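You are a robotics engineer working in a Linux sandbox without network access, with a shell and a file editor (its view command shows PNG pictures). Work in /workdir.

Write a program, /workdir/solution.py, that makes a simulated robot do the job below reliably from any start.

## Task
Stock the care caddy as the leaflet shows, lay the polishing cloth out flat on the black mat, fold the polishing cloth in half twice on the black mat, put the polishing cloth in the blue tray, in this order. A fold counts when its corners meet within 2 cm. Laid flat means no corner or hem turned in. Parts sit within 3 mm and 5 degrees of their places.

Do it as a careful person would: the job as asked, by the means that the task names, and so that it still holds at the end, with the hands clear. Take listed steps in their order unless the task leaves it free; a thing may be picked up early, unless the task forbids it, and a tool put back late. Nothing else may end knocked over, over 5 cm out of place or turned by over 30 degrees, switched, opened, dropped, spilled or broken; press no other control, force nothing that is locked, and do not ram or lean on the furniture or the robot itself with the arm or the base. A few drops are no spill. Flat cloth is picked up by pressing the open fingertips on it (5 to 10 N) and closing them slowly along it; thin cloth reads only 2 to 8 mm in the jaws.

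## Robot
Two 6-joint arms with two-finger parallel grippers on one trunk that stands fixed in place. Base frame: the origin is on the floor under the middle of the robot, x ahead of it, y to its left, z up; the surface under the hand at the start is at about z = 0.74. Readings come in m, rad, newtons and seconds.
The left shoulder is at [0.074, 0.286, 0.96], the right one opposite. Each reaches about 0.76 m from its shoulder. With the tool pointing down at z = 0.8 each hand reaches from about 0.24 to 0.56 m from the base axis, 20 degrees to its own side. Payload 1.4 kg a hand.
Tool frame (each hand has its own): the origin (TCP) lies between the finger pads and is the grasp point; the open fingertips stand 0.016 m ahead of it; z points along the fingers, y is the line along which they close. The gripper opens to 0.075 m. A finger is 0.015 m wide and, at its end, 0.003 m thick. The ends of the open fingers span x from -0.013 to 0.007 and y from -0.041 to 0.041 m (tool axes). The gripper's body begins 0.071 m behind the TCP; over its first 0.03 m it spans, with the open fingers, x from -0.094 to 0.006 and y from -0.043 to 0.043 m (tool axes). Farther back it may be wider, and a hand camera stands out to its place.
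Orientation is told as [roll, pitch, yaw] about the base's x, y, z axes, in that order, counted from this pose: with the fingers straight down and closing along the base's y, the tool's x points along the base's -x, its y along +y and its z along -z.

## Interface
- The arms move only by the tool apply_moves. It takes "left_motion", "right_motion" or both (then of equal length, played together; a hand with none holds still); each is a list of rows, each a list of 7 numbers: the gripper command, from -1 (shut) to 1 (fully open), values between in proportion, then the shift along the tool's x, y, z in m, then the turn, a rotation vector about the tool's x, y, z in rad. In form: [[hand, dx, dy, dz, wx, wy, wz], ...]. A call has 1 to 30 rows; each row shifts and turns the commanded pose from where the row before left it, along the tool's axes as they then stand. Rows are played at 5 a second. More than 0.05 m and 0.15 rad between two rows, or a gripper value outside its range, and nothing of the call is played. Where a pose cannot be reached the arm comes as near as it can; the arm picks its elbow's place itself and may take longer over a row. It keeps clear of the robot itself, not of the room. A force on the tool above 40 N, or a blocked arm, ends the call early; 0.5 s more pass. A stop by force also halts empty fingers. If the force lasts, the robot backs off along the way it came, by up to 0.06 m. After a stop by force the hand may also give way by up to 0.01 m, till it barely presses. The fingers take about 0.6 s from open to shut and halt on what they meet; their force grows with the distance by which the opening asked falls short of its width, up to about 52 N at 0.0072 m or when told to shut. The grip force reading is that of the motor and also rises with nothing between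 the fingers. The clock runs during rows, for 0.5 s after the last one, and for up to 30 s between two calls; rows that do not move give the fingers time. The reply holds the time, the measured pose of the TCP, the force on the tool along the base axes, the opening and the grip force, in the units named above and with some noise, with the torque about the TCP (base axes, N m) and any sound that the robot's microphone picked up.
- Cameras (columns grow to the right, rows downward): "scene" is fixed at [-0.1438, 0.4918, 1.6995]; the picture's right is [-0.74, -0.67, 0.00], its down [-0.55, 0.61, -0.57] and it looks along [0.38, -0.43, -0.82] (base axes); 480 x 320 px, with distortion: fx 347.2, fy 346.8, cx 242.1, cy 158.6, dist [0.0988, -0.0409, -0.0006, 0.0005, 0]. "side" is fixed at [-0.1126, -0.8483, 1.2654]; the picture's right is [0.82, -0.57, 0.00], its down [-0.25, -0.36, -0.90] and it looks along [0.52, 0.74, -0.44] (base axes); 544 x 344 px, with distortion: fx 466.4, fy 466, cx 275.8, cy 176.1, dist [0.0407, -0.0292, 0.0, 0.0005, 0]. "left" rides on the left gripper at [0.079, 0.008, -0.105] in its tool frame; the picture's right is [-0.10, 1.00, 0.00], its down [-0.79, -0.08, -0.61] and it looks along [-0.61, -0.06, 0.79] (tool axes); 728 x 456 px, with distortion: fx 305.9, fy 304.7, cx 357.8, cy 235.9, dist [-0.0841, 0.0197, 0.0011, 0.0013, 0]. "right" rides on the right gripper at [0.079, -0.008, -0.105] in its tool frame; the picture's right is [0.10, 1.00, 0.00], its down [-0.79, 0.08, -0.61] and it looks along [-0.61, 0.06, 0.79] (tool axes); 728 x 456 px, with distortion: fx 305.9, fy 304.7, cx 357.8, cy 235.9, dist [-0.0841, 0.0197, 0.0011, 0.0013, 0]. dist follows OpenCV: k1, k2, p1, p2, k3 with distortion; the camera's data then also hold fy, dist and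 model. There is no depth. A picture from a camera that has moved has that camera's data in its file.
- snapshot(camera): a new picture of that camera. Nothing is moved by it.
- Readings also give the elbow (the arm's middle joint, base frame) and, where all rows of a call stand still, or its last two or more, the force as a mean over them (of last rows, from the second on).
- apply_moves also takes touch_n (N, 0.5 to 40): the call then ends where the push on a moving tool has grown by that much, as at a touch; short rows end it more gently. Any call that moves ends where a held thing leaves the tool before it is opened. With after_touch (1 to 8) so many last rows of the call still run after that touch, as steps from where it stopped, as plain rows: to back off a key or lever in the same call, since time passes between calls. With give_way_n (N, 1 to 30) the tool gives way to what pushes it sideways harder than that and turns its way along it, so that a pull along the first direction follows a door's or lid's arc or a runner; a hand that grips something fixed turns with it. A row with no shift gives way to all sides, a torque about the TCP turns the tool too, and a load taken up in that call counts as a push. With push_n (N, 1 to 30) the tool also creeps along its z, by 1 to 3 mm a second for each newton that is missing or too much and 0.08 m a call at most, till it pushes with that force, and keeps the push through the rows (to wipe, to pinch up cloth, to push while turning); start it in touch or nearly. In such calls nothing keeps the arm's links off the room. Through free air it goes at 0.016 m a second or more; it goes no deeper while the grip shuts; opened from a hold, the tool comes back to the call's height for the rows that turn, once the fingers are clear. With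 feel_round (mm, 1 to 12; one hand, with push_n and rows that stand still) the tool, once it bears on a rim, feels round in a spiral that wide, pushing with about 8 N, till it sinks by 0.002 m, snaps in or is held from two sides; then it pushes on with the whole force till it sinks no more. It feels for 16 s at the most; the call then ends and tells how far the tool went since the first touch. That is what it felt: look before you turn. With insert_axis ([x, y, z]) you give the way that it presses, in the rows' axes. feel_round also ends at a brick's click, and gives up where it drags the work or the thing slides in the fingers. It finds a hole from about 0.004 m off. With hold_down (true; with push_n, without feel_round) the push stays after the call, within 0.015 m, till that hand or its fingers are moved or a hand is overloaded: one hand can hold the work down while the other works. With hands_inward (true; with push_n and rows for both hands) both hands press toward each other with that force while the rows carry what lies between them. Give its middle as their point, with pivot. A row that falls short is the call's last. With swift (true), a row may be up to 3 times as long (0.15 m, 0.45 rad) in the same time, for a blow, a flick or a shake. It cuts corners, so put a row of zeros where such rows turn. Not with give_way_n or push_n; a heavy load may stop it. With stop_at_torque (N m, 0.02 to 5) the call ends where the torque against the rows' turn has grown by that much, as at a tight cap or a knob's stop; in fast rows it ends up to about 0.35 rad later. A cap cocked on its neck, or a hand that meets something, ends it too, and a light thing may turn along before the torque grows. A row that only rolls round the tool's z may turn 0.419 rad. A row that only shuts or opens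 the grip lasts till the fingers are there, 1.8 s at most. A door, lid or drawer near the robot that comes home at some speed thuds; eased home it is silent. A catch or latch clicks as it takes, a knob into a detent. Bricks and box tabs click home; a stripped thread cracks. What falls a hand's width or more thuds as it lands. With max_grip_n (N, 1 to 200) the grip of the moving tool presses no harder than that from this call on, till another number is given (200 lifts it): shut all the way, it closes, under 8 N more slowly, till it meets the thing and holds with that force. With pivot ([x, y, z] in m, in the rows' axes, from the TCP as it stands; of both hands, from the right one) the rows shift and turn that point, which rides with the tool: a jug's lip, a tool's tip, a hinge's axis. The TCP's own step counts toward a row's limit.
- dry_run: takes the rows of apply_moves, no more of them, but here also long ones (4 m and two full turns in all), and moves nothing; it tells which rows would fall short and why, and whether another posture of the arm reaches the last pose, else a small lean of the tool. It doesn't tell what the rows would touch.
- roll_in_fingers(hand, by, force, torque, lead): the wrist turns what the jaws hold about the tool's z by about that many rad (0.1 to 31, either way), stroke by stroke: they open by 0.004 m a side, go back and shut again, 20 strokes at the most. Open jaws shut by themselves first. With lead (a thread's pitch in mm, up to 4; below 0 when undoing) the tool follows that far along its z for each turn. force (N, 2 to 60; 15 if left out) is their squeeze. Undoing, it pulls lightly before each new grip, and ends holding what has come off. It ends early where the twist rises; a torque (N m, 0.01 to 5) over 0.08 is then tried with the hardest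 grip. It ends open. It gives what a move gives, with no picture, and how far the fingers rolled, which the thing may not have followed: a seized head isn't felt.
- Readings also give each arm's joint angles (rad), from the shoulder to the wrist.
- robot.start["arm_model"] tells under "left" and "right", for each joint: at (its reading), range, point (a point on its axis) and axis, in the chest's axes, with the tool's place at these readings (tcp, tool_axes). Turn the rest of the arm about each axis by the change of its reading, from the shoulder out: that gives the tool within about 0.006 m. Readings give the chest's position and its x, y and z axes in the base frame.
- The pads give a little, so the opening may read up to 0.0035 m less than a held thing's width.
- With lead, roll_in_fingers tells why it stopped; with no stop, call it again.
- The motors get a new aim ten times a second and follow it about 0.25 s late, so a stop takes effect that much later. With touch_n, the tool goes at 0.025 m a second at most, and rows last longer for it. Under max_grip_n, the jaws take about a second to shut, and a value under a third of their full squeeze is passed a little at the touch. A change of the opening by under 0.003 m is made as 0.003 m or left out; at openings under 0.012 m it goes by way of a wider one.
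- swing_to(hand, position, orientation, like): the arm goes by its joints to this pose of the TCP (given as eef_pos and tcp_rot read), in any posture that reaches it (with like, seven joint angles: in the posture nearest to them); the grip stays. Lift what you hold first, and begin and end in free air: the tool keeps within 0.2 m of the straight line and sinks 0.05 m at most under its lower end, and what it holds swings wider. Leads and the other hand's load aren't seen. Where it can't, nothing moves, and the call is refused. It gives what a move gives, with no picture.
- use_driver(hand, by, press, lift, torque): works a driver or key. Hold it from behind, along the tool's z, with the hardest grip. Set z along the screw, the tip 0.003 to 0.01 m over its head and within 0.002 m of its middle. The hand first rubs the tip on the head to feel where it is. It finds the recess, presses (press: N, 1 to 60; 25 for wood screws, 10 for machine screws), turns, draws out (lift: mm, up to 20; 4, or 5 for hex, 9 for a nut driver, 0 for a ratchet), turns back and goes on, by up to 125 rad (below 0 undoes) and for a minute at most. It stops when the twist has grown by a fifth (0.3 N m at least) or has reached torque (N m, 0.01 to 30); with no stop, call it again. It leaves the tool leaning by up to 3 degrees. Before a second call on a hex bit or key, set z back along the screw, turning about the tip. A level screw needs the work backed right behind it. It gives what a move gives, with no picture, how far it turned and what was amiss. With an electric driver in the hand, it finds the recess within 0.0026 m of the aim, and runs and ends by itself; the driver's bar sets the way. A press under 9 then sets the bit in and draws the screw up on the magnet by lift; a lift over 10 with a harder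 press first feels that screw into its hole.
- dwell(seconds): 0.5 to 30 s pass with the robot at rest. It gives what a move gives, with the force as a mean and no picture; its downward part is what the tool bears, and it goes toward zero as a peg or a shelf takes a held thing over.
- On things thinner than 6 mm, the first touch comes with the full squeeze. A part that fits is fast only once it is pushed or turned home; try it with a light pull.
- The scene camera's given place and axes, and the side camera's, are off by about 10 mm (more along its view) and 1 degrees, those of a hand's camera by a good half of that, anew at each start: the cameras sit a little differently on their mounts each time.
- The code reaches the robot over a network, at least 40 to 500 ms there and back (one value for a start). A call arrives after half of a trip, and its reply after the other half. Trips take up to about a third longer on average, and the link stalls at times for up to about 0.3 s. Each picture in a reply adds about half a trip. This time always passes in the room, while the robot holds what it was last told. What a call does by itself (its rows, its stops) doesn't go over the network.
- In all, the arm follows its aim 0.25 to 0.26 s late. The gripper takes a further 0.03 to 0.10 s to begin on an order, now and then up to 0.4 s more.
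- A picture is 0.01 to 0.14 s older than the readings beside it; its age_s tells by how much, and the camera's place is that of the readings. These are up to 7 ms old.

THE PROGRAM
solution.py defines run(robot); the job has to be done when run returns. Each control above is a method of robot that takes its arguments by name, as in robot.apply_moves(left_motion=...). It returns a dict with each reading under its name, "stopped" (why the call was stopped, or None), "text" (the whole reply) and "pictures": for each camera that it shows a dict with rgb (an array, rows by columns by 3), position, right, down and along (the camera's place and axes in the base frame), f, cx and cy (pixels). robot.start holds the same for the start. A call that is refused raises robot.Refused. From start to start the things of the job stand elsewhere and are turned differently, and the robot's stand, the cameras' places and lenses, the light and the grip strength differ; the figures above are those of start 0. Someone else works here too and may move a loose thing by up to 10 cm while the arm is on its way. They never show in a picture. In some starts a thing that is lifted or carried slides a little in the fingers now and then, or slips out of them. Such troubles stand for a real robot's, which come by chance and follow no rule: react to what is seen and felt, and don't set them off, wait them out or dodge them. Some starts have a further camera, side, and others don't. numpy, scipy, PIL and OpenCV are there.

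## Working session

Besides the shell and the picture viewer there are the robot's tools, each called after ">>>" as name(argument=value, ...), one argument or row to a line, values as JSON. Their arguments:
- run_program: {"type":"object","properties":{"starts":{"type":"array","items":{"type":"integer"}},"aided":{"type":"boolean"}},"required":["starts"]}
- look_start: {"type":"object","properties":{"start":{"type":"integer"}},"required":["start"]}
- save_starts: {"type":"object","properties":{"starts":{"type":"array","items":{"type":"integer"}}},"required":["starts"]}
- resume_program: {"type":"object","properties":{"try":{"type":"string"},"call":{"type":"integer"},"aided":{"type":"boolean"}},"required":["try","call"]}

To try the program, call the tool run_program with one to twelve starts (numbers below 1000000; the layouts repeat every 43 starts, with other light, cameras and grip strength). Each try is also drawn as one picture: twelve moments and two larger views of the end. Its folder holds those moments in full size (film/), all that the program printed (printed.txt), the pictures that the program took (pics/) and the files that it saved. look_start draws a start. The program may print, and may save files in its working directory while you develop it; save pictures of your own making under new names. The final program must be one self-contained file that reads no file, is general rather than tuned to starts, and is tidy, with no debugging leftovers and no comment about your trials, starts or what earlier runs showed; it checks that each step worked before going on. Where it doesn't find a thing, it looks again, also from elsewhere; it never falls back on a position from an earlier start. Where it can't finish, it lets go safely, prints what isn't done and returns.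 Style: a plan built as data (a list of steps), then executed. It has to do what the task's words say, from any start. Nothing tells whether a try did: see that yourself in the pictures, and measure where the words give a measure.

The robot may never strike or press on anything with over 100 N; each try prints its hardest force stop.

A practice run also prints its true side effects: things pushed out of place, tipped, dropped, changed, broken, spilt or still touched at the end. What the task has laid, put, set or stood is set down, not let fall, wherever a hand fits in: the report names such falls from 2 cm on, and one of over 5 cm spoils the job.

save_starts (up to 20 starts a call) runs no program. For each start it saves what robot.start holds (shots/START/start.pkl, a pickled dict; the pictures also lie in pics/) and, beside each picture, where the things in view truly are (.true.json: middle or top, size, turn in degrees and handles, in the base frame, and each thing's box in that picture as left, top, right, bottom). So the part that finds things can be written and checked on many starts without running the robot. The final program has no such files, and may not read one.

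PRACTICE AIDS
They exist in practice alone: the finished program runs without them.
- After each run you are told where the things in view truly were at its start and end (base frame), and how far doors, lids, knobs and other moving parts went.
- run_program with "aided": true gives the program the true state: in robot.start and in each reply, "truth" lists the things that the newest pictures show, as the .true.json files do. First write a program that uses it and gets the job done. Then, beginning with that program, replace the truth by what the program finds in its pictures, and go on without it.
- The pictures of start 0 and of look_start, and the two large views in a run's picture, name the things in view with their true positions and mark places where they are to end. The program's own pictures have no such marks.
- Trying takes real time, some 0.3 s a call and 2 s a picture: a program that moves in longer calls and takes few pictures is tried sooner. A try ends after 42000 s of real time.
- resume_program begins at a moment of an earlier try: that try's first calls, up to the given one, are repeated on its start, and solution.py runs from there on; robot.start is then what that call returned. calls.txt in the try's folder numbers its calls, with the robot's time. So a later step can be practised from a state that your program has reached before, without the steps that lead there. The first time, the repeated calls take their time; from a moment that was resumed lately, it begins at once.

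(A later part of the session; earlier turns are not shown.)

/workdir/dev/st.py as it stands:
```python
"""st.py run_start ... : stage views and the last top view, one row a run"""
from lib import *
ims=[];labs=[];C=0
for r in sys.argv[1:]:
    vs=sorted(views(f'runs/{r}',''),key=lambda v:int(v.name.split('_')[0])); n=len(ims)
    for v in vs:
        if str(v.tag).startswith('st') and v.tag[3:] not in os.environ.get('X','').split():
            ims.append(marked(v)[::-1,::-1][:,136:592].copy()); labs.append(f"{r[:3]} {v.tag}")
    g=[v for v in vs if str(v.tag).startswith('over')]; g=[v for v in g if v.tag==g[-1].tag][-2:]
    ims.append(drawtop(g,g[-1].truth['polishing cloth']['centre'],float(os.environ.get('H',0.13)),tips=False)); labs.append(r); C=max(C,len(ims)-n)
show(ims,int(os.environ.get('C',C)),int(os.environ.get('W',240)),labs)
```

>>> resume_program(
  try="055_start10",
  call=102,
  aided=true,
)

```text
start 10: the program ran to its end; ended at 217 s after 43 calls; force stops 0; side effects: none; picture: runs/097_start10/film.png
truly, at the start (base frame, m): floor oil bottle middle [0.415, -0.574, 0.79], turned 154.0 degrees; beeswax jar middle [0.33, -0.544, 0.76], turned 46.0 degrees; felt buffer middle [0.315, -0.364, 0.764], turned -82.0 degrees; light stain pot middle [0.391, -0.47, 0.763], turned 41.0 degrees; dark stain pot middle [0.294, -0.432, 0.763], turned -51.0 degrees; polishing cloth middle [0.607, 0.242, 0.761], its own corners [[0.564, 0.253, 0.741], [0.574, 0.16, 0.741], [0.548, 0.187, 0.785], [0.707, 0.316, 0.741]], 24% lying open; black mat top [0.453, -0.12, 0.744], turned -90.0 degrees; tray top [0.402, 0.21, 0.744], turned -79.0 degrees; blue tray middle [0.402, 0.21, 0.75], turned -79.0 degrees; yellow lead middle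 [0.331, -0.76, 0.743]; yellow plug middle [0.43, -0.73, 0.747], turned -90.0 degrees; care caddy middle [0.523, -0.445, 0.753], turned -90.0 degrees; yellow plug middle [0.43, -0.79, 0.747], turned -90.0 degrees
truly, at the end (base frame, m): floor oil bottle middle [0.415, -0.574, 0.79], turned 154.0 degrees; beeswax jar middle [0.33, -0.544, 0.76], turned 46.0 degrees; felt buffer middle [0.315, -0.364, 0.764], turned -82.0 degrees; light stain pot middle [0.391, -0.47, 0.763], turned 41.0 degrees; dark stain pot middle [0.294, -0.432, 0.763], turned -51.0 degrees; polishing cloth middle [0.39, -0.095, 0.747], its own corners [[0.327, 0.04, 0.745], [0.315, -0.223, 0.745], [0.315, -0.226, 0.748], [0.33, 0.035, 0.749]], 49% lying open; black mat top [0.453, -0.12, 0.744], turned -90.0 degrees; tray top [0.402, 0.21, 0.744], turned -79.0 degrees; blue tray middle [0.402, 0.21, 0.75], turned -79.0 degrees; care caddy middle [0.523, -0.445, 0.753], turned -90.0 degrees
```

```bash
cd /workdir; for r in 096 097; do echo == $r; grep -vE "END|STATE Fr" runs/${r}_*/log.txt | cut -c1-250; done; W=300 ./py dev/st.py 096_start31 097_start10
```

```text
== 096
[180 t293.6 r74]    E1 0 10 60 12 left lean 0.00 force 9.0 w 8.4 top in 41 bottom in 47
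[192 t317.8 r210]    E1 -85 18 60 12 right lean 0.00 force 9.6 w 4.3 top in 19 bottom in 25
[202 t333.6 r292]    E1 85 7 45 2 left lean 0.00 force 1.5 w 8.4 top in 15 bottom in -2
== 097
[112 t176.0 r51]    note apply_moves {} {'stopped': 'stopped in row 5 (right hand): the held thing left the tool; the commanded pose is now the measured one', 'stopped in row 5 (right hand)': 'the held thing left the tool; the commanded pose is now t
[115 t178.5 r68]    E1 0 18 50 10 right lean 0.00 force 16.4 w 3.3 top in 41 bottom in 40
[127 t193.8 r147]    E1 -85 7 60 2 right lean 0.00 force 5.9 w 3.6 top in 29 bottom in 37
[140 t210.1 r229]    E1 85 7 45 14 right lean 0.00 force 5.9 w 2.7 top in 2 bottom in 13
```

View /workdir/view/a.png

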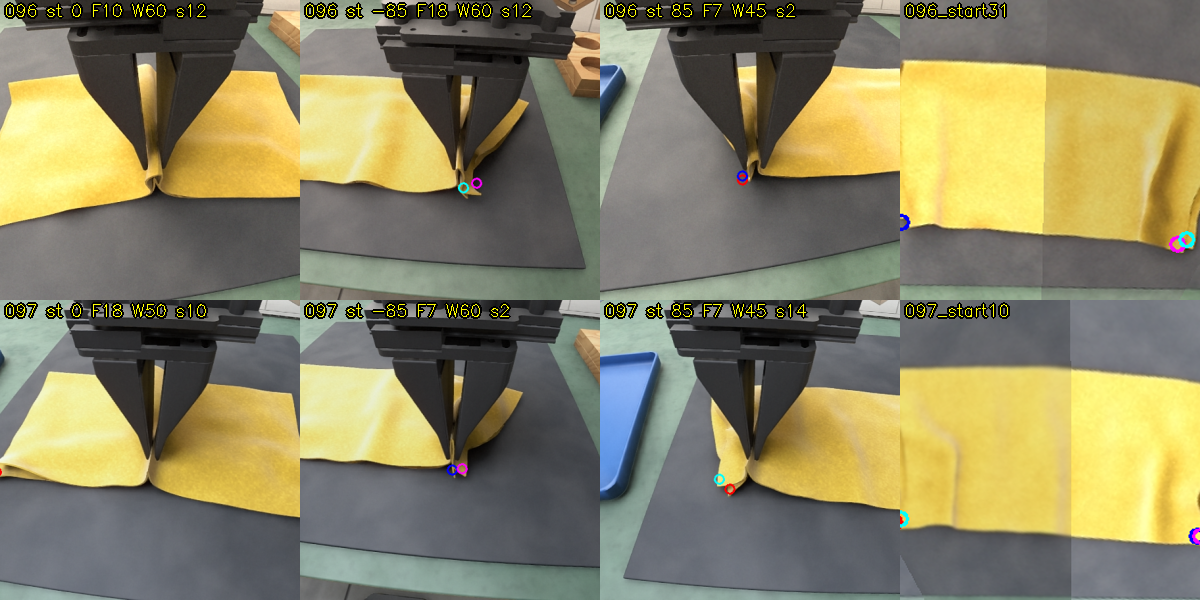

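```bash
cd /workdir; ls; wc -l src/*; cat dev/resume.txt; cat dev/mk.sh
```

```text
__pycache__
bak_src_052
bak_src_054
bak_src_055
bak_src_063
dev
pics
py
runs
shots
solution.py
src
src_old
start0
view
   170 src/a_base.py
   187 src/b_motion.py
   202 src/c_view.py
   213 src/d_landmarks.py
   106 src/e_calibration.py
    87 src/e_room.py
   242 src/f_cell.py
   143 src/g_cloth_sight.py
   250 src/h_cloth_hands.py
   153 src/i_part_sight.py
   425 src/j_stocking.py
   272 src/k_spreading.py
   164 src/l_folding.py
    73 src/m_plan.py
  2687 total
067 055_start10 83 look();f1(h,45,6,-6,False,LEVEL=0);look('F')
068 055_start10 83 look();f1(h,33,6,-6)
069 055_start10 83 look();f1(h,53,6,-6)
070 055_start10 83 look();f1(h,68,6,-6)
071 055_start10 102 look('F');f2(h);look('G')
072 055_start10 102 look('F');f2(h,s1=40,pre=False,W2=60,F2=7);look('G')
073 055_start9 158 look('F');f2(h);look('G')
074 055_start31 168 look('F');f2(h);look('G')
075 055_start10 102 look('F');f3(h)
076 055_start9 158 look('F');f3(h)
077 055_start31 168 look('F');f3(h)
078 055_start10 102 look('F');f4(h)
079 055_start31 168 look('F');f4(h,drag=45)
080 055_start10 102 look('F');f5(h)
081 055_start31 168 look('F');f5(h,drag=40,e=7)
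082 055_start10 102 look('F');f5(h,stops=(112,76))
083 055_start10 102 look('F');f6(h);look('G')
084 055_start31 168 look('F');f6(h,drag=30,e=7);look('G')
085 055_start9 158 look('F');f6(h);look('G')
086 055_start10 102 look('F');f7(h,ROLL(100));look('G')
087 055_start31 168 look('F');f7(h,ROLL(100));look('G')
088 055_start31 168 look('F');f8(h);look('G')
089 055_start9 158 look('F');f8(h);look('G')
090 055_start31 168 look('F');f8(h);look('G')
091 055_start9 158 look('F');f8(h);look('G')
092 055_start31 168 look('F');f9(h,e=3);look('G')
093 055_start9 158 look('F');f9(h,e=4);look('G')
094 055_start9 158 look('F');f10(h,e=4);look('G')
095 055_start10 102 look('F');f10(h,e=4);look('G')
096 055_start31 168 look('F');e1(h,[(0,10,60,12),(-85,18,60,12),(85,7,45,2)]);look('F')
097 055_start10 102 look('F');e1(h,[(0,18,50,10),(-85,7,60,2),(85,7,45,14)]);look('F')
#!/bin/bash
cd /workdir; cat src/*.py "$@" > solution.py; python3 -m py_compile solution.py && wc -l solution.py; date
```

```bash
cd /workdir; cat dev/x_two.py
```

```text
def stage(h, side, name, origin=None):
    t = _STATE['tag']; tag('st ' + name); v = h.cell.look(side); tag(t)
    k = corners(); o = h.cell.tips(side) if origin is None else origin
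    k = k[_STATE['order']]
    say('   ST', name, f"w {h.hands[side].width*1000:.1f}", 'R', I(k[0]-o), I(k[1]-o), 'L', I(k[2]-o), I(k[3]-o), 'd', I(np.linalg.norm(k-o, axis=1)))
    return v
def f2(h, s1=12, W1=75, up1=20, open1=40, s2=70, W2=50, F2=3.0, e=0, stop=False, lay=None, pre=True, hang=True):
    cell, quad = h.cell, h.quad
    k = corners(); _STATE['order'] = np.lexsort((-k[:, 2], k[:, 1] > quad.middle[1]))
    if lay: h.SECOND_LAYING = lay
    depth = quad.size[0] - s1/1000
    track = h.second_fold(SIDES, at_height(quad.middle, MAT_Z), level(quad.yaw), 0.05)
    side = track.side; say('   side', side, 'lean', round(math.degrees(math.acos(-track.poses[0][2, 2]))))
    lookout = shifted(track.poses[0], -0.045 * level(quad.yaw))
    h.hover({side: lookout}, OPEN_WIDTH, 0.12)
    point, ahead = h.across_strip(side, depth)
    point = point + e/1000*np.cross(UP, ahead)
    if pre:
        lean = h.on_table(side, point, [heading(ahead)], OPEN_WIDTH)[0]
        pose = with_tips_at(point, tool_axes(heading(ahead), lean))
        cell.move({side: cell.above(side, pose, 0.04)}, {side: grip_for(W1/1000)}, rest=1)
        h.pinch({side: pose}, W1/1000); stage(h, side, 'pre')
        cell.move({side: raised(pose, up1/1000)}, persist=True)
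        cell.set_grips({side: grip_for(open1/1000)}, 3)
        cell.move({side: [cell.above(side, pose, 0.1), cell.above(side, lookout, 0.12)]}, {side: grip_for(W2/1000)}, rest=1)
        stage(h, side, 'ridge', point)
        point, ahead = h.across_strip(side, s2/1000)
    track = h.second_fold([side], point, ahead, W2/1000)
    cell.move({side: cell.above(side, track.poses[0], 0.06)}, {side: grip_for(W2/1000)})
    h.pinch({side: track.poses[0]}, W2/1000, F2, 0.03); stage(h, side, 'tent')
    if stop: return
    h.carry({side: track.poses[1:5]}); stage(h, side, 'hang')
    h.carry({side: track.poses[5:]}); stage(h, side, 'laid')
    h.let_go({side: track.inward()}, wipe=0.025); stage(h, side, 'end', corners().mean(0))
def f3(h, s1=35, W1=60, F1=6.0, up1=4, W2=40, s2=70, F2=2.0, stop=False, lay=None, high=8):
    cell, quad = h.cell, h.quad
    k = corners(); _STATE['order'] = np.lexsort((-k[:, 2], k[:, 1] > quad.middle[1]))
    if lay: h.SECOND_LAYING = lay
    track = h.second_fold(SIDES, at_height(quad.middle, MAT_Z), level(quad.yaw), 0.05)
    side = track.side
    lookout = shifted(track.poses[0], -0.045 * level(quad.yaw))
    h.hover({side: lookout}, OPEN_WIDTH, 0.12)
    point, ahead = h.across_strip(side, s2/1000)
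    track = h.second_fold([side], point, ahead, W2/1000)
    first = point + (quad.size[0] - s2/1000 - s1/1000) * ahead
    lean = h.on_table(side, first, [heading(ahead)], OPEN_WIDTH)[0]
    pose = with_tips_at(first, tool_axes(heading(ahead), lean))
    cell.move({side: cell.above(side, pose, 0.04)}, {side: grip_for(W1/1000)}, rest=1)
    h.pinch({side: pose}, W1/1000, F1, up1/1000); stage(h, side, 'pre')
    cell.set_grips({side: grip_for(W2/1000)}, 3)
    cell.move({side: [raised(pose, 0.018), raised(track.poses[0], 0.018)]}, speed=0.08); stage(h, side, 'ridge')
    h.pinch({side: track.poses[0]}, W2/1000, F2, 0.03); stage(h, side, 'tent')
    if stop: return
    h.carry({side: track.poses[1:5]}); stage(h, side, 'hang')
    h.carry({side: track.poses[5:]}); stage(h, side, 'laid')
    h.let_go({side: track.inward()}, wipe=0.025); stage(h, side, 'end', corners().mean(0))
def f4(h, s1=18, W1=50, F1=6.0, up1=25, drag=60, down=15, W2=50, s2=66, F2=2.0, stop=False, lay=None):
    cell, quad = h.cell, h.quad
    k = corners(); _STATE['order'] = np.lexsort((-k[:, 2], k[:, 1] > quad.middle[1]))
    if lay: h.SECOND_LAYING = lay
    track = h.second_fold(SIDES, at_height(quad.middle, MAT_Z), level(quad.yaw), 0.05)
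    side = track.side
    lookout = shifted(track.poses[0], -0.045 * level(quad.yaw))
    h.hover({side: lookout}, OPEN_WIDTH, 0.12)
    first, ahead = h.across_strip(side, quad.size[0] - s1/1000)
    lean = h.on_table(side, first, [heading(ahead)], OPEN_WIDTH)[0]
    pose = with_tips_at(first, tool_axes(heading(ahead), lean))
    cell.move({side: cell.above(side, pose, 0.04)}, {side: grip_for(W1/1000)}, rest=1)
    h.pinch({side: pose}, W1/1000, F1, up1/1000); stage(h, side, 'pre')
    end = cell.leaning(side, first + drag/1000*ahead + up1/1000*UP, pose[:3, :3])
    cell.move({side: end}, speed=0.08, persist=True); stage(h, side, 'drag')
    cell.move({side: raised(end, (down-up1)/1000)}, persist=True)
    cell.set_grips({side: grip_for(0.04)}, 3)
    cell.move({side: [cell.above(side, end, 0.06), cell.above(side, shifted(lookout, drag/1000*ahead), 0.12)]}, {side: grip_for(W2/1000)}, rest=1)
    quad.middle = quad.middle + drag/1000*ahead
    stage(h, side, 'ridge', first + drag/1000*ahead)
    point, ahead = h.across_strip(side, s2/1000)
    track = h.second_fold([side], point, ahead, W2/1000)
    cell.move({side: cell.above(side, track.poses[0], 0.06)}, {side: grip_for(W2/1000)})
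    h.pinch({side: track.poses[0]}, W2/1000, F2, 0.03); stage(h, side, 'tent')
    if stop: return
    h.carry({side: track.poses[1:5]}); stage(h, side, 'hang')
    h.carry({side: track.poses[5:]})
    h.let_go({side: track.inward()}, wipe=0.025); stage(h, side, 'end', corners().mean(0))
GLIDE = [(0.28, 0.155), (0.265, 0.13), (0.19, 0.108), (0.135, 0.085), (0.09, 0.05), (0.06, 0.025), (0.008, 0.016), (0, 0.008)]
def f5(h, s1=22, W1=55, F1=6.0, up1=20, drag=50, W2=32, stops=(80,), rise=4, e=0, stop=False, lay=GLIDE):
    cell, quad = h.cell, h.quad
    k = corners(); _STATE['order'] = np.lexsort((-k[:, 2], k[:, 1] > quad.middle[1]))
    h.SECOND_LAYING = lay
    track = h.second_fold(SIDES, at_height(quad.middle, MAT_Z), level(quad.yaw), 0.05)
    side = track.side
    lookout = shifted(track.poses[0], -0.045 * level(quad.yaw))
    h.hover({side: lookout}, OPEN_WIDTH, 0.12)
    first, ahead = h.across_strip(side, quad.size[0] - s1/1000)
    first = first + e/1000*np.cross(UP, ahead)
    lean = h.on_table(side, [first, first + drag/1000*ahead], [heading(ahead)], OPEN_WIDTH)[0]
    pose = with_tips_at(first, tool_axes(heading(ahead), lean))
    cell.move({side: cell.above(side, pose, 0.04)}, {side: grip_for(W1/1000)}, rest=1)
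    h.press({side: pose}, F1); floor = cell.tips(side)[2] - MAT_Z; say('   floor', I(floor), 'lean', lean)
    press, h.press = h.press, lambda *a: None
    h.pinch({side: pose}, W1/1000, F1, up1/1000); del h.press
    end = shifted(pose, drag/1000*ahead)
    cell.move({side: raised(end, up1/1000)}, speed=0.08, persist=True); stage(h, side, 'drag')
    for s in stops:
        cell.move({side: raised(end, floor + 0.008)}, speed=0.08, persist=True)
        cell.set_grips({side: grip_for(W2/1000)}, 3)
        end = shifted(pose, (drag + s1 - s)/1000*ahead)
        cell.move({side: [raised(end, floor + 0.008), raised(end, floor + rise/1000)]}, speed=0.08, rest=1); cell.rig.trim([side]); stage(h, side, 'walk'); say('   z', I(cell.tips(side)[2] - MAT_Z - floor), h.hands[side].force)
        cell.set_grips({side: -1.0}, 5); say('   w', I(h.hands[side].width))
    track = h.second_fold([side], tips_of(end), ahead, W2/1000)
    cell.move({side: cell.above(side, end, 0.03)}, speed=0.12, persist=True); stage(h, side, 'tent')
    if stop: return
    h.carry({side: track.poses[1:5]}); stage(h, side, 'hang')
    h.carry({side: track.poses[5:]})
    h.let_go({side: track.inward()}, wipe=0.025); stage(h, side, 'end', corners().mean(0))
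KITE = [(0.32, 0.21), (0.305, 0.18), (0.235, 0.15), (0.17, 0.11), (0.11, 0.06), (0.07, 0.028), (0.01, 0.018), (0, 0.008)]
def f6(h, s1=18, W1=50, F1=6.0, drag=40, e=0, lay=KITE, way=1, wipe=0.025):
    cell, quad = h.cell, h.quad
    k = corners(); _STATE['order'] = np.lexsort((-k[:, 2], k[:, 1] > quad.middle[1]))
    track = h.second_fold(SIDES, at_height(quad.middle, MAT_Z), level(quad.yaw), 0.05)
    side = track.side
    lookout = shifted(track.poses[0], -0.045 * level(quad.yaw))
    h.hover({side: lookout}, OPEN_WIDTH, 0.12)
    first, ahead = h.across_strip(side, quad.size[0] - s1/1000)
    first = first + e/1000*np.cross(UP, ahead)
    option = (0, heading(ahead), h.on_table(side, first, [heading(ahead)], OPEN_WIDTH)[0])
    end = np.array([min(h.middle[0], 0.43), h.middle[1] + way*0.125, MAT_Z])
    stations = [(first + d/1000*ahead + z*UP, 0.0) for d, z in ((drag, 0.03), (drag, 0.08), (drag/2, 0.14), (-20, 0.21))] + [(end + [0, -way*b, z], 1.0) for b, z in lay]
    track = h.track(side, Grasp(first, -way*np.cross(UP, ahead)), option, stations, -heading(ahead))
    cell.move({side: cell.above(side, track.poses[0], 0.04)}, {side: grip_for(W1/1000)}, rest=1)
    h.pinch({side: track.poses[0]}, W1/1000, F1, 0.02)
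    h.carry({side: track.poses[1:2]}); stage(h, side, 'drag')
    h.carry({side: track.poses[2:6]}); stage(h, side, 'hang')
    h.carry({side: track.poses[6:8]}); stage(h, side, 'glide')
    h.carry({side: track.poses[8:]}); stage(h, side, 'laid')
    h.let_go({side: track.inward()}, wipe=wipe); stage(h, side, 'end', corners().mean(0))
def true_line(h):
    k = corners(); left = k[:, 1] > h.quad.middle[1]
    r, l = k[~left].mean(0), k[left].mean(0)
    for group, name in ((k[~left], 'r'), (k[left], 'l')):
        if np.ptp(group[:, 2]) > 0.012:
            if name == 'r': r = group[np.argmin(group[:, 2])]
            else: l = group[np.argmin(group[:, 2])]
    return at_height((r + l) / 2, MAT_Z), unit(np.cross(l - r, UP) * [1, 1, 0])
def ROLL(H, back=50, far=100): return [(-back*0.6, H*0.7), (-back, H), (20, H+5), (far, H), (far+25, H*0.6), (far+45, 25), (far+62, 14), (far+68, 8)]
def f7(h, path, s1=22, W1=55, F1=6.0, up1=20, drag=40, W2=32, stop=76, rise=4, looks=(2, 4)):
    cell, quad = h.cell, h.quad
    k = corners(); _STATE['order'] = np.lexsort((-k[:, 2], k[:, 1] > quad.middle[1]))
    side = 'left'; edge, ahead = true_line(h); left = np.cross(UP, ahead)
    first = edge + (quad.size[0] - s1/1000 - 0.003) * ahead
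    lean = h.on_table(side, [first, first + drag/1000*ahead], [heading(ahead)], OPEN_WIDTH)[0]
    pose = with_tips_at(first, tool_axes(heading(ahead), lean))
    h.hover({side: pose}, W1/1000)
    h.press({side: pose}, F1); floor = cell.tips(side)[2] - MAT_Z; say('   floor', I(floor), 'lean', lean, 'off', I((cell.tips(side) - first) @ left))
    press, h.press = h.press, lambda *a: None
    h.pinch({side: pose}, W1/1000, F1, up1/1000); del h.press
    end = shifted(pose, drag/1000*ahead)
    cell.move({side: raised(end, up1/1000)}, speed=0.08, persist=True); stage(h, side, 'drag')
    cell.move({side: raised(end, floor + 0.008)}, speed=0.08, persist=True)
    cell.set_grips({side: grip_for(W2/1000)}, 3)
    end = shifted(pose, (drag + s1 - stop)/1000*ahead)
    cell.move({side: [raised(end, floor + 0.008), raised(end, floor + rise/1000)]}, speed=0.08, rest=1); cell.rig.trim([side]); stage(h, side, 'walk')
    cell.set_grips({side: -1.0}, 5)
    poses = [cell.leaning(side, tips_of(end) + dy/1000*left + z/1000*UP, tool_axes(heading(ahead))) for dy, z in [(0, 30)] + path]
    for a, b in zip((0,) + tuple(n+1 for n in looks), tuple(n+1 for n in looks) + (None,)):
        h.carry({side: poses[a:b]})
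        if b: stage(h, side, f'at{b-1}')
    h.let_go({side: -left}, wipe=0.025); stage(h, side, 'end', corners().mean(0)); gaps()
def gaps():
    k = corners(); say('   GAPS xy', I(np.linalg.norm((k[:, None]-k[None])[..., :2], axis=2).max()), '3d', I(np.linalg.norm(k[:, None]-k[None], axis=2).max()))
def tipped(yaw, side, fwd): return rot(yaw*UP) @ rot([-side, 0, 0]) @ tool_axes(0.0, fwd)
def pair(h, pa, pb, yaw, wb=0.004, sb=(0, -10, -20, -30), sides=range(35, 71, 5)):
    c = h.cell
    ga = np.radians(list(itertools.product(sides, range(-10, 31, 5)))); gb = np.radians(list(itertools.product(sb, range(5, 46, 5))))
    A = np.array([with_tips_at(pa, tipped(yaw, *g)) for g in ga]); B = np.array([with_tips_at(pb, tipped(yaw, *g)) for g in gb])
    oa, ob = c.room_at('left', A, 0.02) > 0.002, c.room_at('right', B, wb) > 0.002
    bulk = functools.lru_cache(None)(lambda s, i: c.bulk_at(s, [(A if s == 'left' else B)[i]], 0.004 if s == 'left' else wb))
    for _, i, j in sorted((ga[i, 0] + 0.3*abs(ga[i, 1]) + 0.4*gb[j, 1] - 1.2*gb[j, 0], i, j) for i in np.flatnonzero(oa) for j in np.flatnonzero(ob)):
        if between(bulk('left', i), bulk('right', j)).min() > 0.012:
            _STATE.setdefault('pairs', []).append(np.degrees([*ga[i], *gb[j]]).round().astype(int).tolist()); return A[i], B[j]
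    say('no pair', I(pa), oa.sum(), ob.sum())
import functools
LAY2 = [(0.19, 0.17), (0.185, 0.13), (0.17, 0.112), (0.12, 0.1), (0.07, 0.06), (0.03, 0.028), (0.008, 0.016), (0, 0.01)]
def f8(h, s1=20, W1=50, F1=6.0, up1=22, up2=20, over=12, drag=30, W2=50, s2=22, rise=3, lay=LAY2, e=0, stop=False, F2=0):
    cell, quad = h.cell, h.quad
    k = corners(); _STATE['order'] = np.lexsort((-k[:, 2], k[:, 1] > quad.middle[1]))
    side = 'left'; edge, ahead = true_line(h); left = np.cross(UP, ahead); yaw = heading(ahead)
    D = quad.size[0] - (s1 + s2)/1000 - 0.003
    first = edge + (D + s2/1000) * ahead + e/1000*left
    lean = h.on_table(side, first, [yaw], W1/1000)[0]
    pose = with_tips_at(first, tool_axes(yaw, lean))
    h.hover({side: pose}, W1/1000)
    h.press({side: pose}, F1); floor = cell.tips(side)[2] - MAT_Z; say('   floor', I(floor), 'lean', lean, 'off', I((cell.tips(side) - first) @ left))
    press, h.press = h.press, lambda *a: None
    h.pinch({side: pose}, W1/1000, F1, up1/1000); del h.press
    pa = first + drag/1000*ahead; pb = pa - D*ahead
    cell.move({side: cell.leaning(side, pa + up1/1000*UP, pose[:3, :3])}, speed=0.08, persist=True); stage(h, side, 'drag')
    A, B = pair(h, pa + up2/1000*UP - over/1000*left, pb, yaw, W2/1000, (0,))
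    cell.move({side: A}, speed=0.08, persist=True)
    cell.travel({'right': cell.above('right', B, 0.06)}, {'right': W2/1000}, rest=1); stage(h, 'right', 'over', cell.tips('left'))
    if F2: h.press({'right': B}, F2)
    else: h.approach({'right': B}); cell.move({'right': raised(B, 0.004 + rise/1000)}, speed=0.1, rest=1)
    say('   B z', I(cell.tips('right') - pb), h.hands['right'].force); stage(h, 'right', 'astride')
    cell.set_grips({'right': -1.0}, 6); say('   w', I(h.hands['left'].width), I(h.hands['right'].width))
    end = np.clip(0.0, h.middle[1] + 0.04, h.middle[1] + 0.12) - pb[1]
    path = [(0, 0.035), (0, 0.07), ((end - lay[0][0])/2, 0.13)] + [(end - b, z) for b, z in lay]
    ways = [pair(h, pa + y*left + (z + 0.004)*UP - 0.002*ahead - 0.004*left, pb + y*left + z*UP, yaw) for y, z in path]; say(str(_STATE.pop('pairs')).replace(' ', ''))
    def go(a, b): h.carry({s: [w[i] for w in ways[a:b]] for i, s in enumerate(SIDES)})
    go(0, 1); stage(h, 'right', 'tent')
    if stop: return
    go(1, 4); stage(h, 'right', 'hang'); go(4, None); stage(h, 'right', 'laid')
    release(h, left); stage(h, 'right', 'end', corners().mean(0)); gaps()
def release(h, left):
    cell = h.cell; a = h.hands['left']; axes = cell.pose('left')[:3, :3]; up = axes[:, 1] * np.sign(axes[2, 1])
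    cell.rig.play({'left': [(shifted(a.goal, w/2*up), grip_for(w)) for w in (0.008, 0.014, 0.02, 0.02)]})
    cell.shift({'left': 0.03*left + 0.008*UP}, speed=0.06)
    cell.shift({'left': 0.03*left + 0.05*UP}, speed=0.15)
    h.let_go({'right': -left}, 0.035, wipe=0.025)
GL2 = [(0.26, 0.165), (0.25, 0.135), (0.17, 0.108), (0.115, 0.085), (0.07, 0.052), (0.035, 0.028), (0.008, 0.016), (0, 0.01)]
def f9(h, s1=20, W1=60, F1=7.0, up=45, over=4, drags=(20, 35, 50), W2=50, s2=22, lay=GL2, e=0, zb=None):
    cell, quad = h.cell, h.quad
    k = corners(); _STATE['order'] = np.lexsort((-k[:, 2], k[:, 1] > quad.middle[1]))
    side = 'left'; edge, ahead = true_line(h); left = np.cross(UP, ahead); yaw = heading(ahead)
    D = quad.size[0] - (s1 + s2)/1000 - 0.003
    first = edge + (D + s2/1000) * ahead + e/1000*left
    lean = h.on_table(side, first, [yaw], W1/1000)[0]
    pose = with_tips_at(first, tool_axes(yaw, lean))
    h.hover({side: pose}, W1/1000)
    h.pinch({side: pose}, W1/1000, F1, 0.02); say('   w', I(h.hands[side].width), 'lean', lean)
    for i, drag in enumerate(drags):
        pa = first + drag/1000*ahead
        A, B = pair(h, pa + up/1000*UP - over/1000*left, pa - D*ahead + 0.02*UP, yaw, W2/1000, (0,), range(60, 71, 5))
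        cell.move({side: A}, speed=0.08, persist=True)
        if i == 0: cell.travel({'right': cell.above('right', shifted(B, 0.015*ahead), 0.06)}, {'right': W2/1000}, rest=1)
        stage(h, 'right', f'd{drag}', cell.tips('left'))
    k = corners()[_STATE['order']]; r, l = k[:2].mean(0), k[2:].mean(0); gathered = 0.283 - apart(r, l)
    ahead = unit(np.cross(l - r, UP) * [1, 1, 0]); left = np.cross(UP, ahead); yaw2 = heading(ahead)
    pb = pa - D*ahead; pb = pb + (((r + l)/2 - pb) @ left) * left
    z = max(0.009, gathered/2 - 0.012) if zb is None else zb/1000
    say('   gathered', I(gathered), 'turn', round(math.degrees(yaw2 - yaw)), 'z', I(z), 'b', I((pb - pa) @ left))
    A, B = pair(h, pa + up/1000*UP - over/1000*left, pb + z*UP, yaw2, W2/1000, (0,), range(60, 71, 5))
    cell.move({'left': A, 'right': [cell.above('right', B, 0.03), B]}, speed=0.1, rest=1); cell.rig.trim(['right']); stage(h, 'right', 'astride')
    cell.set_grips({'right': -1.0}, 6); say('   w', I(h.hands['left'].width), I(h.hands['right'].width))
    centre = (pa + pb)/2; end = np.clip(0.0, h.middle[1] + 0.1, h.middle[1] + 0.12) - centre[1]
    path = [(0, up/1000, yaw2), (0, 0.08, yaw2), ((end - lay[0][0])/2, 0.13, yaw2/2)] + [(end - b, z, 0.0) for b, z in lay]
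    ways = [pair(h, centre + [0, y - 0.004, z + 0.004] + (D/2 - 0.002)*level(t), centre + [0, y, z] - D/2*level(t), t) for y, z, t in path]; _STATE.pop('pairs')
    def go(a, b): h.carry({s: [w[i] for w in ways[a:b]] for i, s in enumerate(SIDES)})
    go(0, 4); stage(h, 'right', 'hang'); go(4, None); stage(h, 'right', 'laid')
    release(h, level(math.pi/2)); stage(h, 'right', 'end', corners().mean(0)); gaps()
def opened():
    k = corners()[_STATE['order']]; r, l = k[1], k[3]
    return r, l, 0.283 - apart(r, l)
def f10(h, s1=20, W1=55, F1=7.0, up=20, want=38, W2=34, s2=22, lay=GL2, e=0, zb=9, W3=46, low=(12, 7)):
    cell, quad = h.cell, h.quad
    k = corners(); _STATE['order'] = np.lexsort((-k[:, 2], k[:, 1] > quad.middle[1]))
    side = 'left'; edge, ahead = true_line(h); left = np.cross(UP, ahead); yaw = heading(ahead)
    D = quad.size[0] - (s1 + s2)/1000 - 0.003
    first = edge + (D + s2/1000) * ahead + e/1000*left
    lean = h.on_table(side, first, [yaw], W1/1000)[0]
    pose = with_tips_at(first, tool_axes(yaw, lean))
    h.hover({side: pose}, W1/1000)
    h.pinch({side: pose}, W1/1000, F1, up/1000); say('   w', I(h.hands[side].width), 'lean', lean)
    drag = 0.028
    for i in range(4):
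        pa = first + drag*ahead
        cell.move({side: cell.leaning(side, pa + up/1000*UP, pose[:3, :3])}, speed=0.08, persist=True); stage(h, side, f'drag')
        r, l, gathered = opened(); say('   drag', I(drag), 'gathered', I(gathered))
        if gathered > want/1000 - 0.004: break
        drag += np.clip((want/1000 - gathered)/2, 0.004, 0.012)
    ahead = unit(np.cross(l - r, UP) * [1, 1, 0]); left = np.cross(UP, ahead); yaw2 = heading(ahead)
    pb = pa - D*ahead; pb = pb + (((r + l)/2 - pb) @ left) * left
    say('   turn', round(math.degrees(yaw2 - yaw)), 'b', I((pb - pa) @ left))
    cell.move({side: cell.leaning(side, pa + 0.012*UP, cell.pose(side)[:3, :3])}, speed=0.08, persist=True)
    cell.set_grips({side: grip_for(W3/1000)}, 4)
    A, B = pair(h, pa + 0.012*UP, pb + zb/1000*UP, yaw2, W2/1000, (0,), range(50, 71, 5))
    rise = A[:3, 1] * np.sign(A[2, 1])
    def jaws(y, z, w): return with_tips_at(pa + y*left + z*UP + w/2*rise, A[:3, :3])
    cell.move({side: [raised(cell.pose(side), 0.03), jaws(0.016, 0.03, W3/1000)]}, speed=0.1)
    cell.travel({'right': cell.above('right', B, 0.05)}, {'right': W2/1000}, rest=1); stage(h, 'right', 'over', pa)
    cell.move({'left': jaws(low[0]/1000, low[1]/1000, W3/1000), 'right': B}, speed=0.1, rest=1); cell.rig.trim(['right', 'left']); stage(h, 'right', 'astride')
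    cell.set_grips({'right': -1.0}, 5)
    arm = cell.arms['left']; ws = np.r_[np.linspace(W3/1000, 0.006, 6)[1:], 0, 0]
    path = [(arm.reading_for(jaws(low[0]/1000*(0.4 + 0.6*w/W3*1000), low[1]/1000 + 0.003*(1 - w/W3*1000), w)), grip_for(w)) for w in ws]
    cell.rig.play({'left': path}); say('   w', I(h.hands['left'].width), I(h.hands['right'].width))
    centre = (pa + pb)/2; end = np.clip(0.0, h.middle[1] + 0.1, h.middle[1] + 0.12) - centre[1]
    path = [(0, 0.035, yaw2), (0, 0.08, yaw2/2), ((end - lay[0][0])/2, 0.13, 0)] + [(end - b, z, 0.0) for b, z in lay]
    ways = [pair(h, centre + [0, y, z + 0.002] + (D/2 - 0.002)*level(t), centre + [0, y, z] - D/2*level(t), t) for y, z, t in path]; _STATE.pop('pairs')
    def go(a, b): h.carry({s: [w[i] for w in ways[a:b]] for i, s in enumerate(SIDES)})
    go(0, 1); stage(h, 'right', 'tent'); go(1, 4); stage(h, 'right', 'hang'); go(4, None); stage(h, 'right', 'laid')
    release(h, level(math.pi/2)); stage(h, 'right', 'end', corners().mean(0)); gaps()
def e1(h, tests):
    cell, quad = h.cell, h.quad
    _STATE['order'] = np.lexsort((-corners()[:, 2], corners()[:, 1] > quad.middle[1]))
    for y, F, W, s in tests:
        edge, ahead = true_line(h); left = np.cross(UP, ahead); yaw = heading(ahead)
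        p = edge + y/1000*left + s/1000*ahead; side = 'right' if p[1] < 0.03 else 'left'
        lean = h.on_table(side, p, [yaw], W/1000)[0]; pose = with_tips_at(p, tool_axes(yaw, lean))
        h.hover({side: pose}, W/1000); k0 = corners()[_STATE['order']]
        h.press({side: pose}, F); f = h.hands[side].force[2]
        press, h.press = h.press, lambda *a: None
        h.pinch({side: pose}, W/1000, F, 0.025); del h.press
        tag(f'st {y} F{F} W{W} s{s}'); h.cell.look(side); k = corners()[_STATE['order']]
        say('   E1', y, F, W, s, side, f'lean {lean:.2f} force {f:.1f} w {h.hands[side].width*1000:.1f} top in', I(apart(k0[0], k0[2]) - apart(k[0], k[2])), 'bottom in', I(apart(k0[1], k0[3]) - apart(k[1], k[3])))
        h.let_go({side: np.zeros(3)}, 0.07)
```

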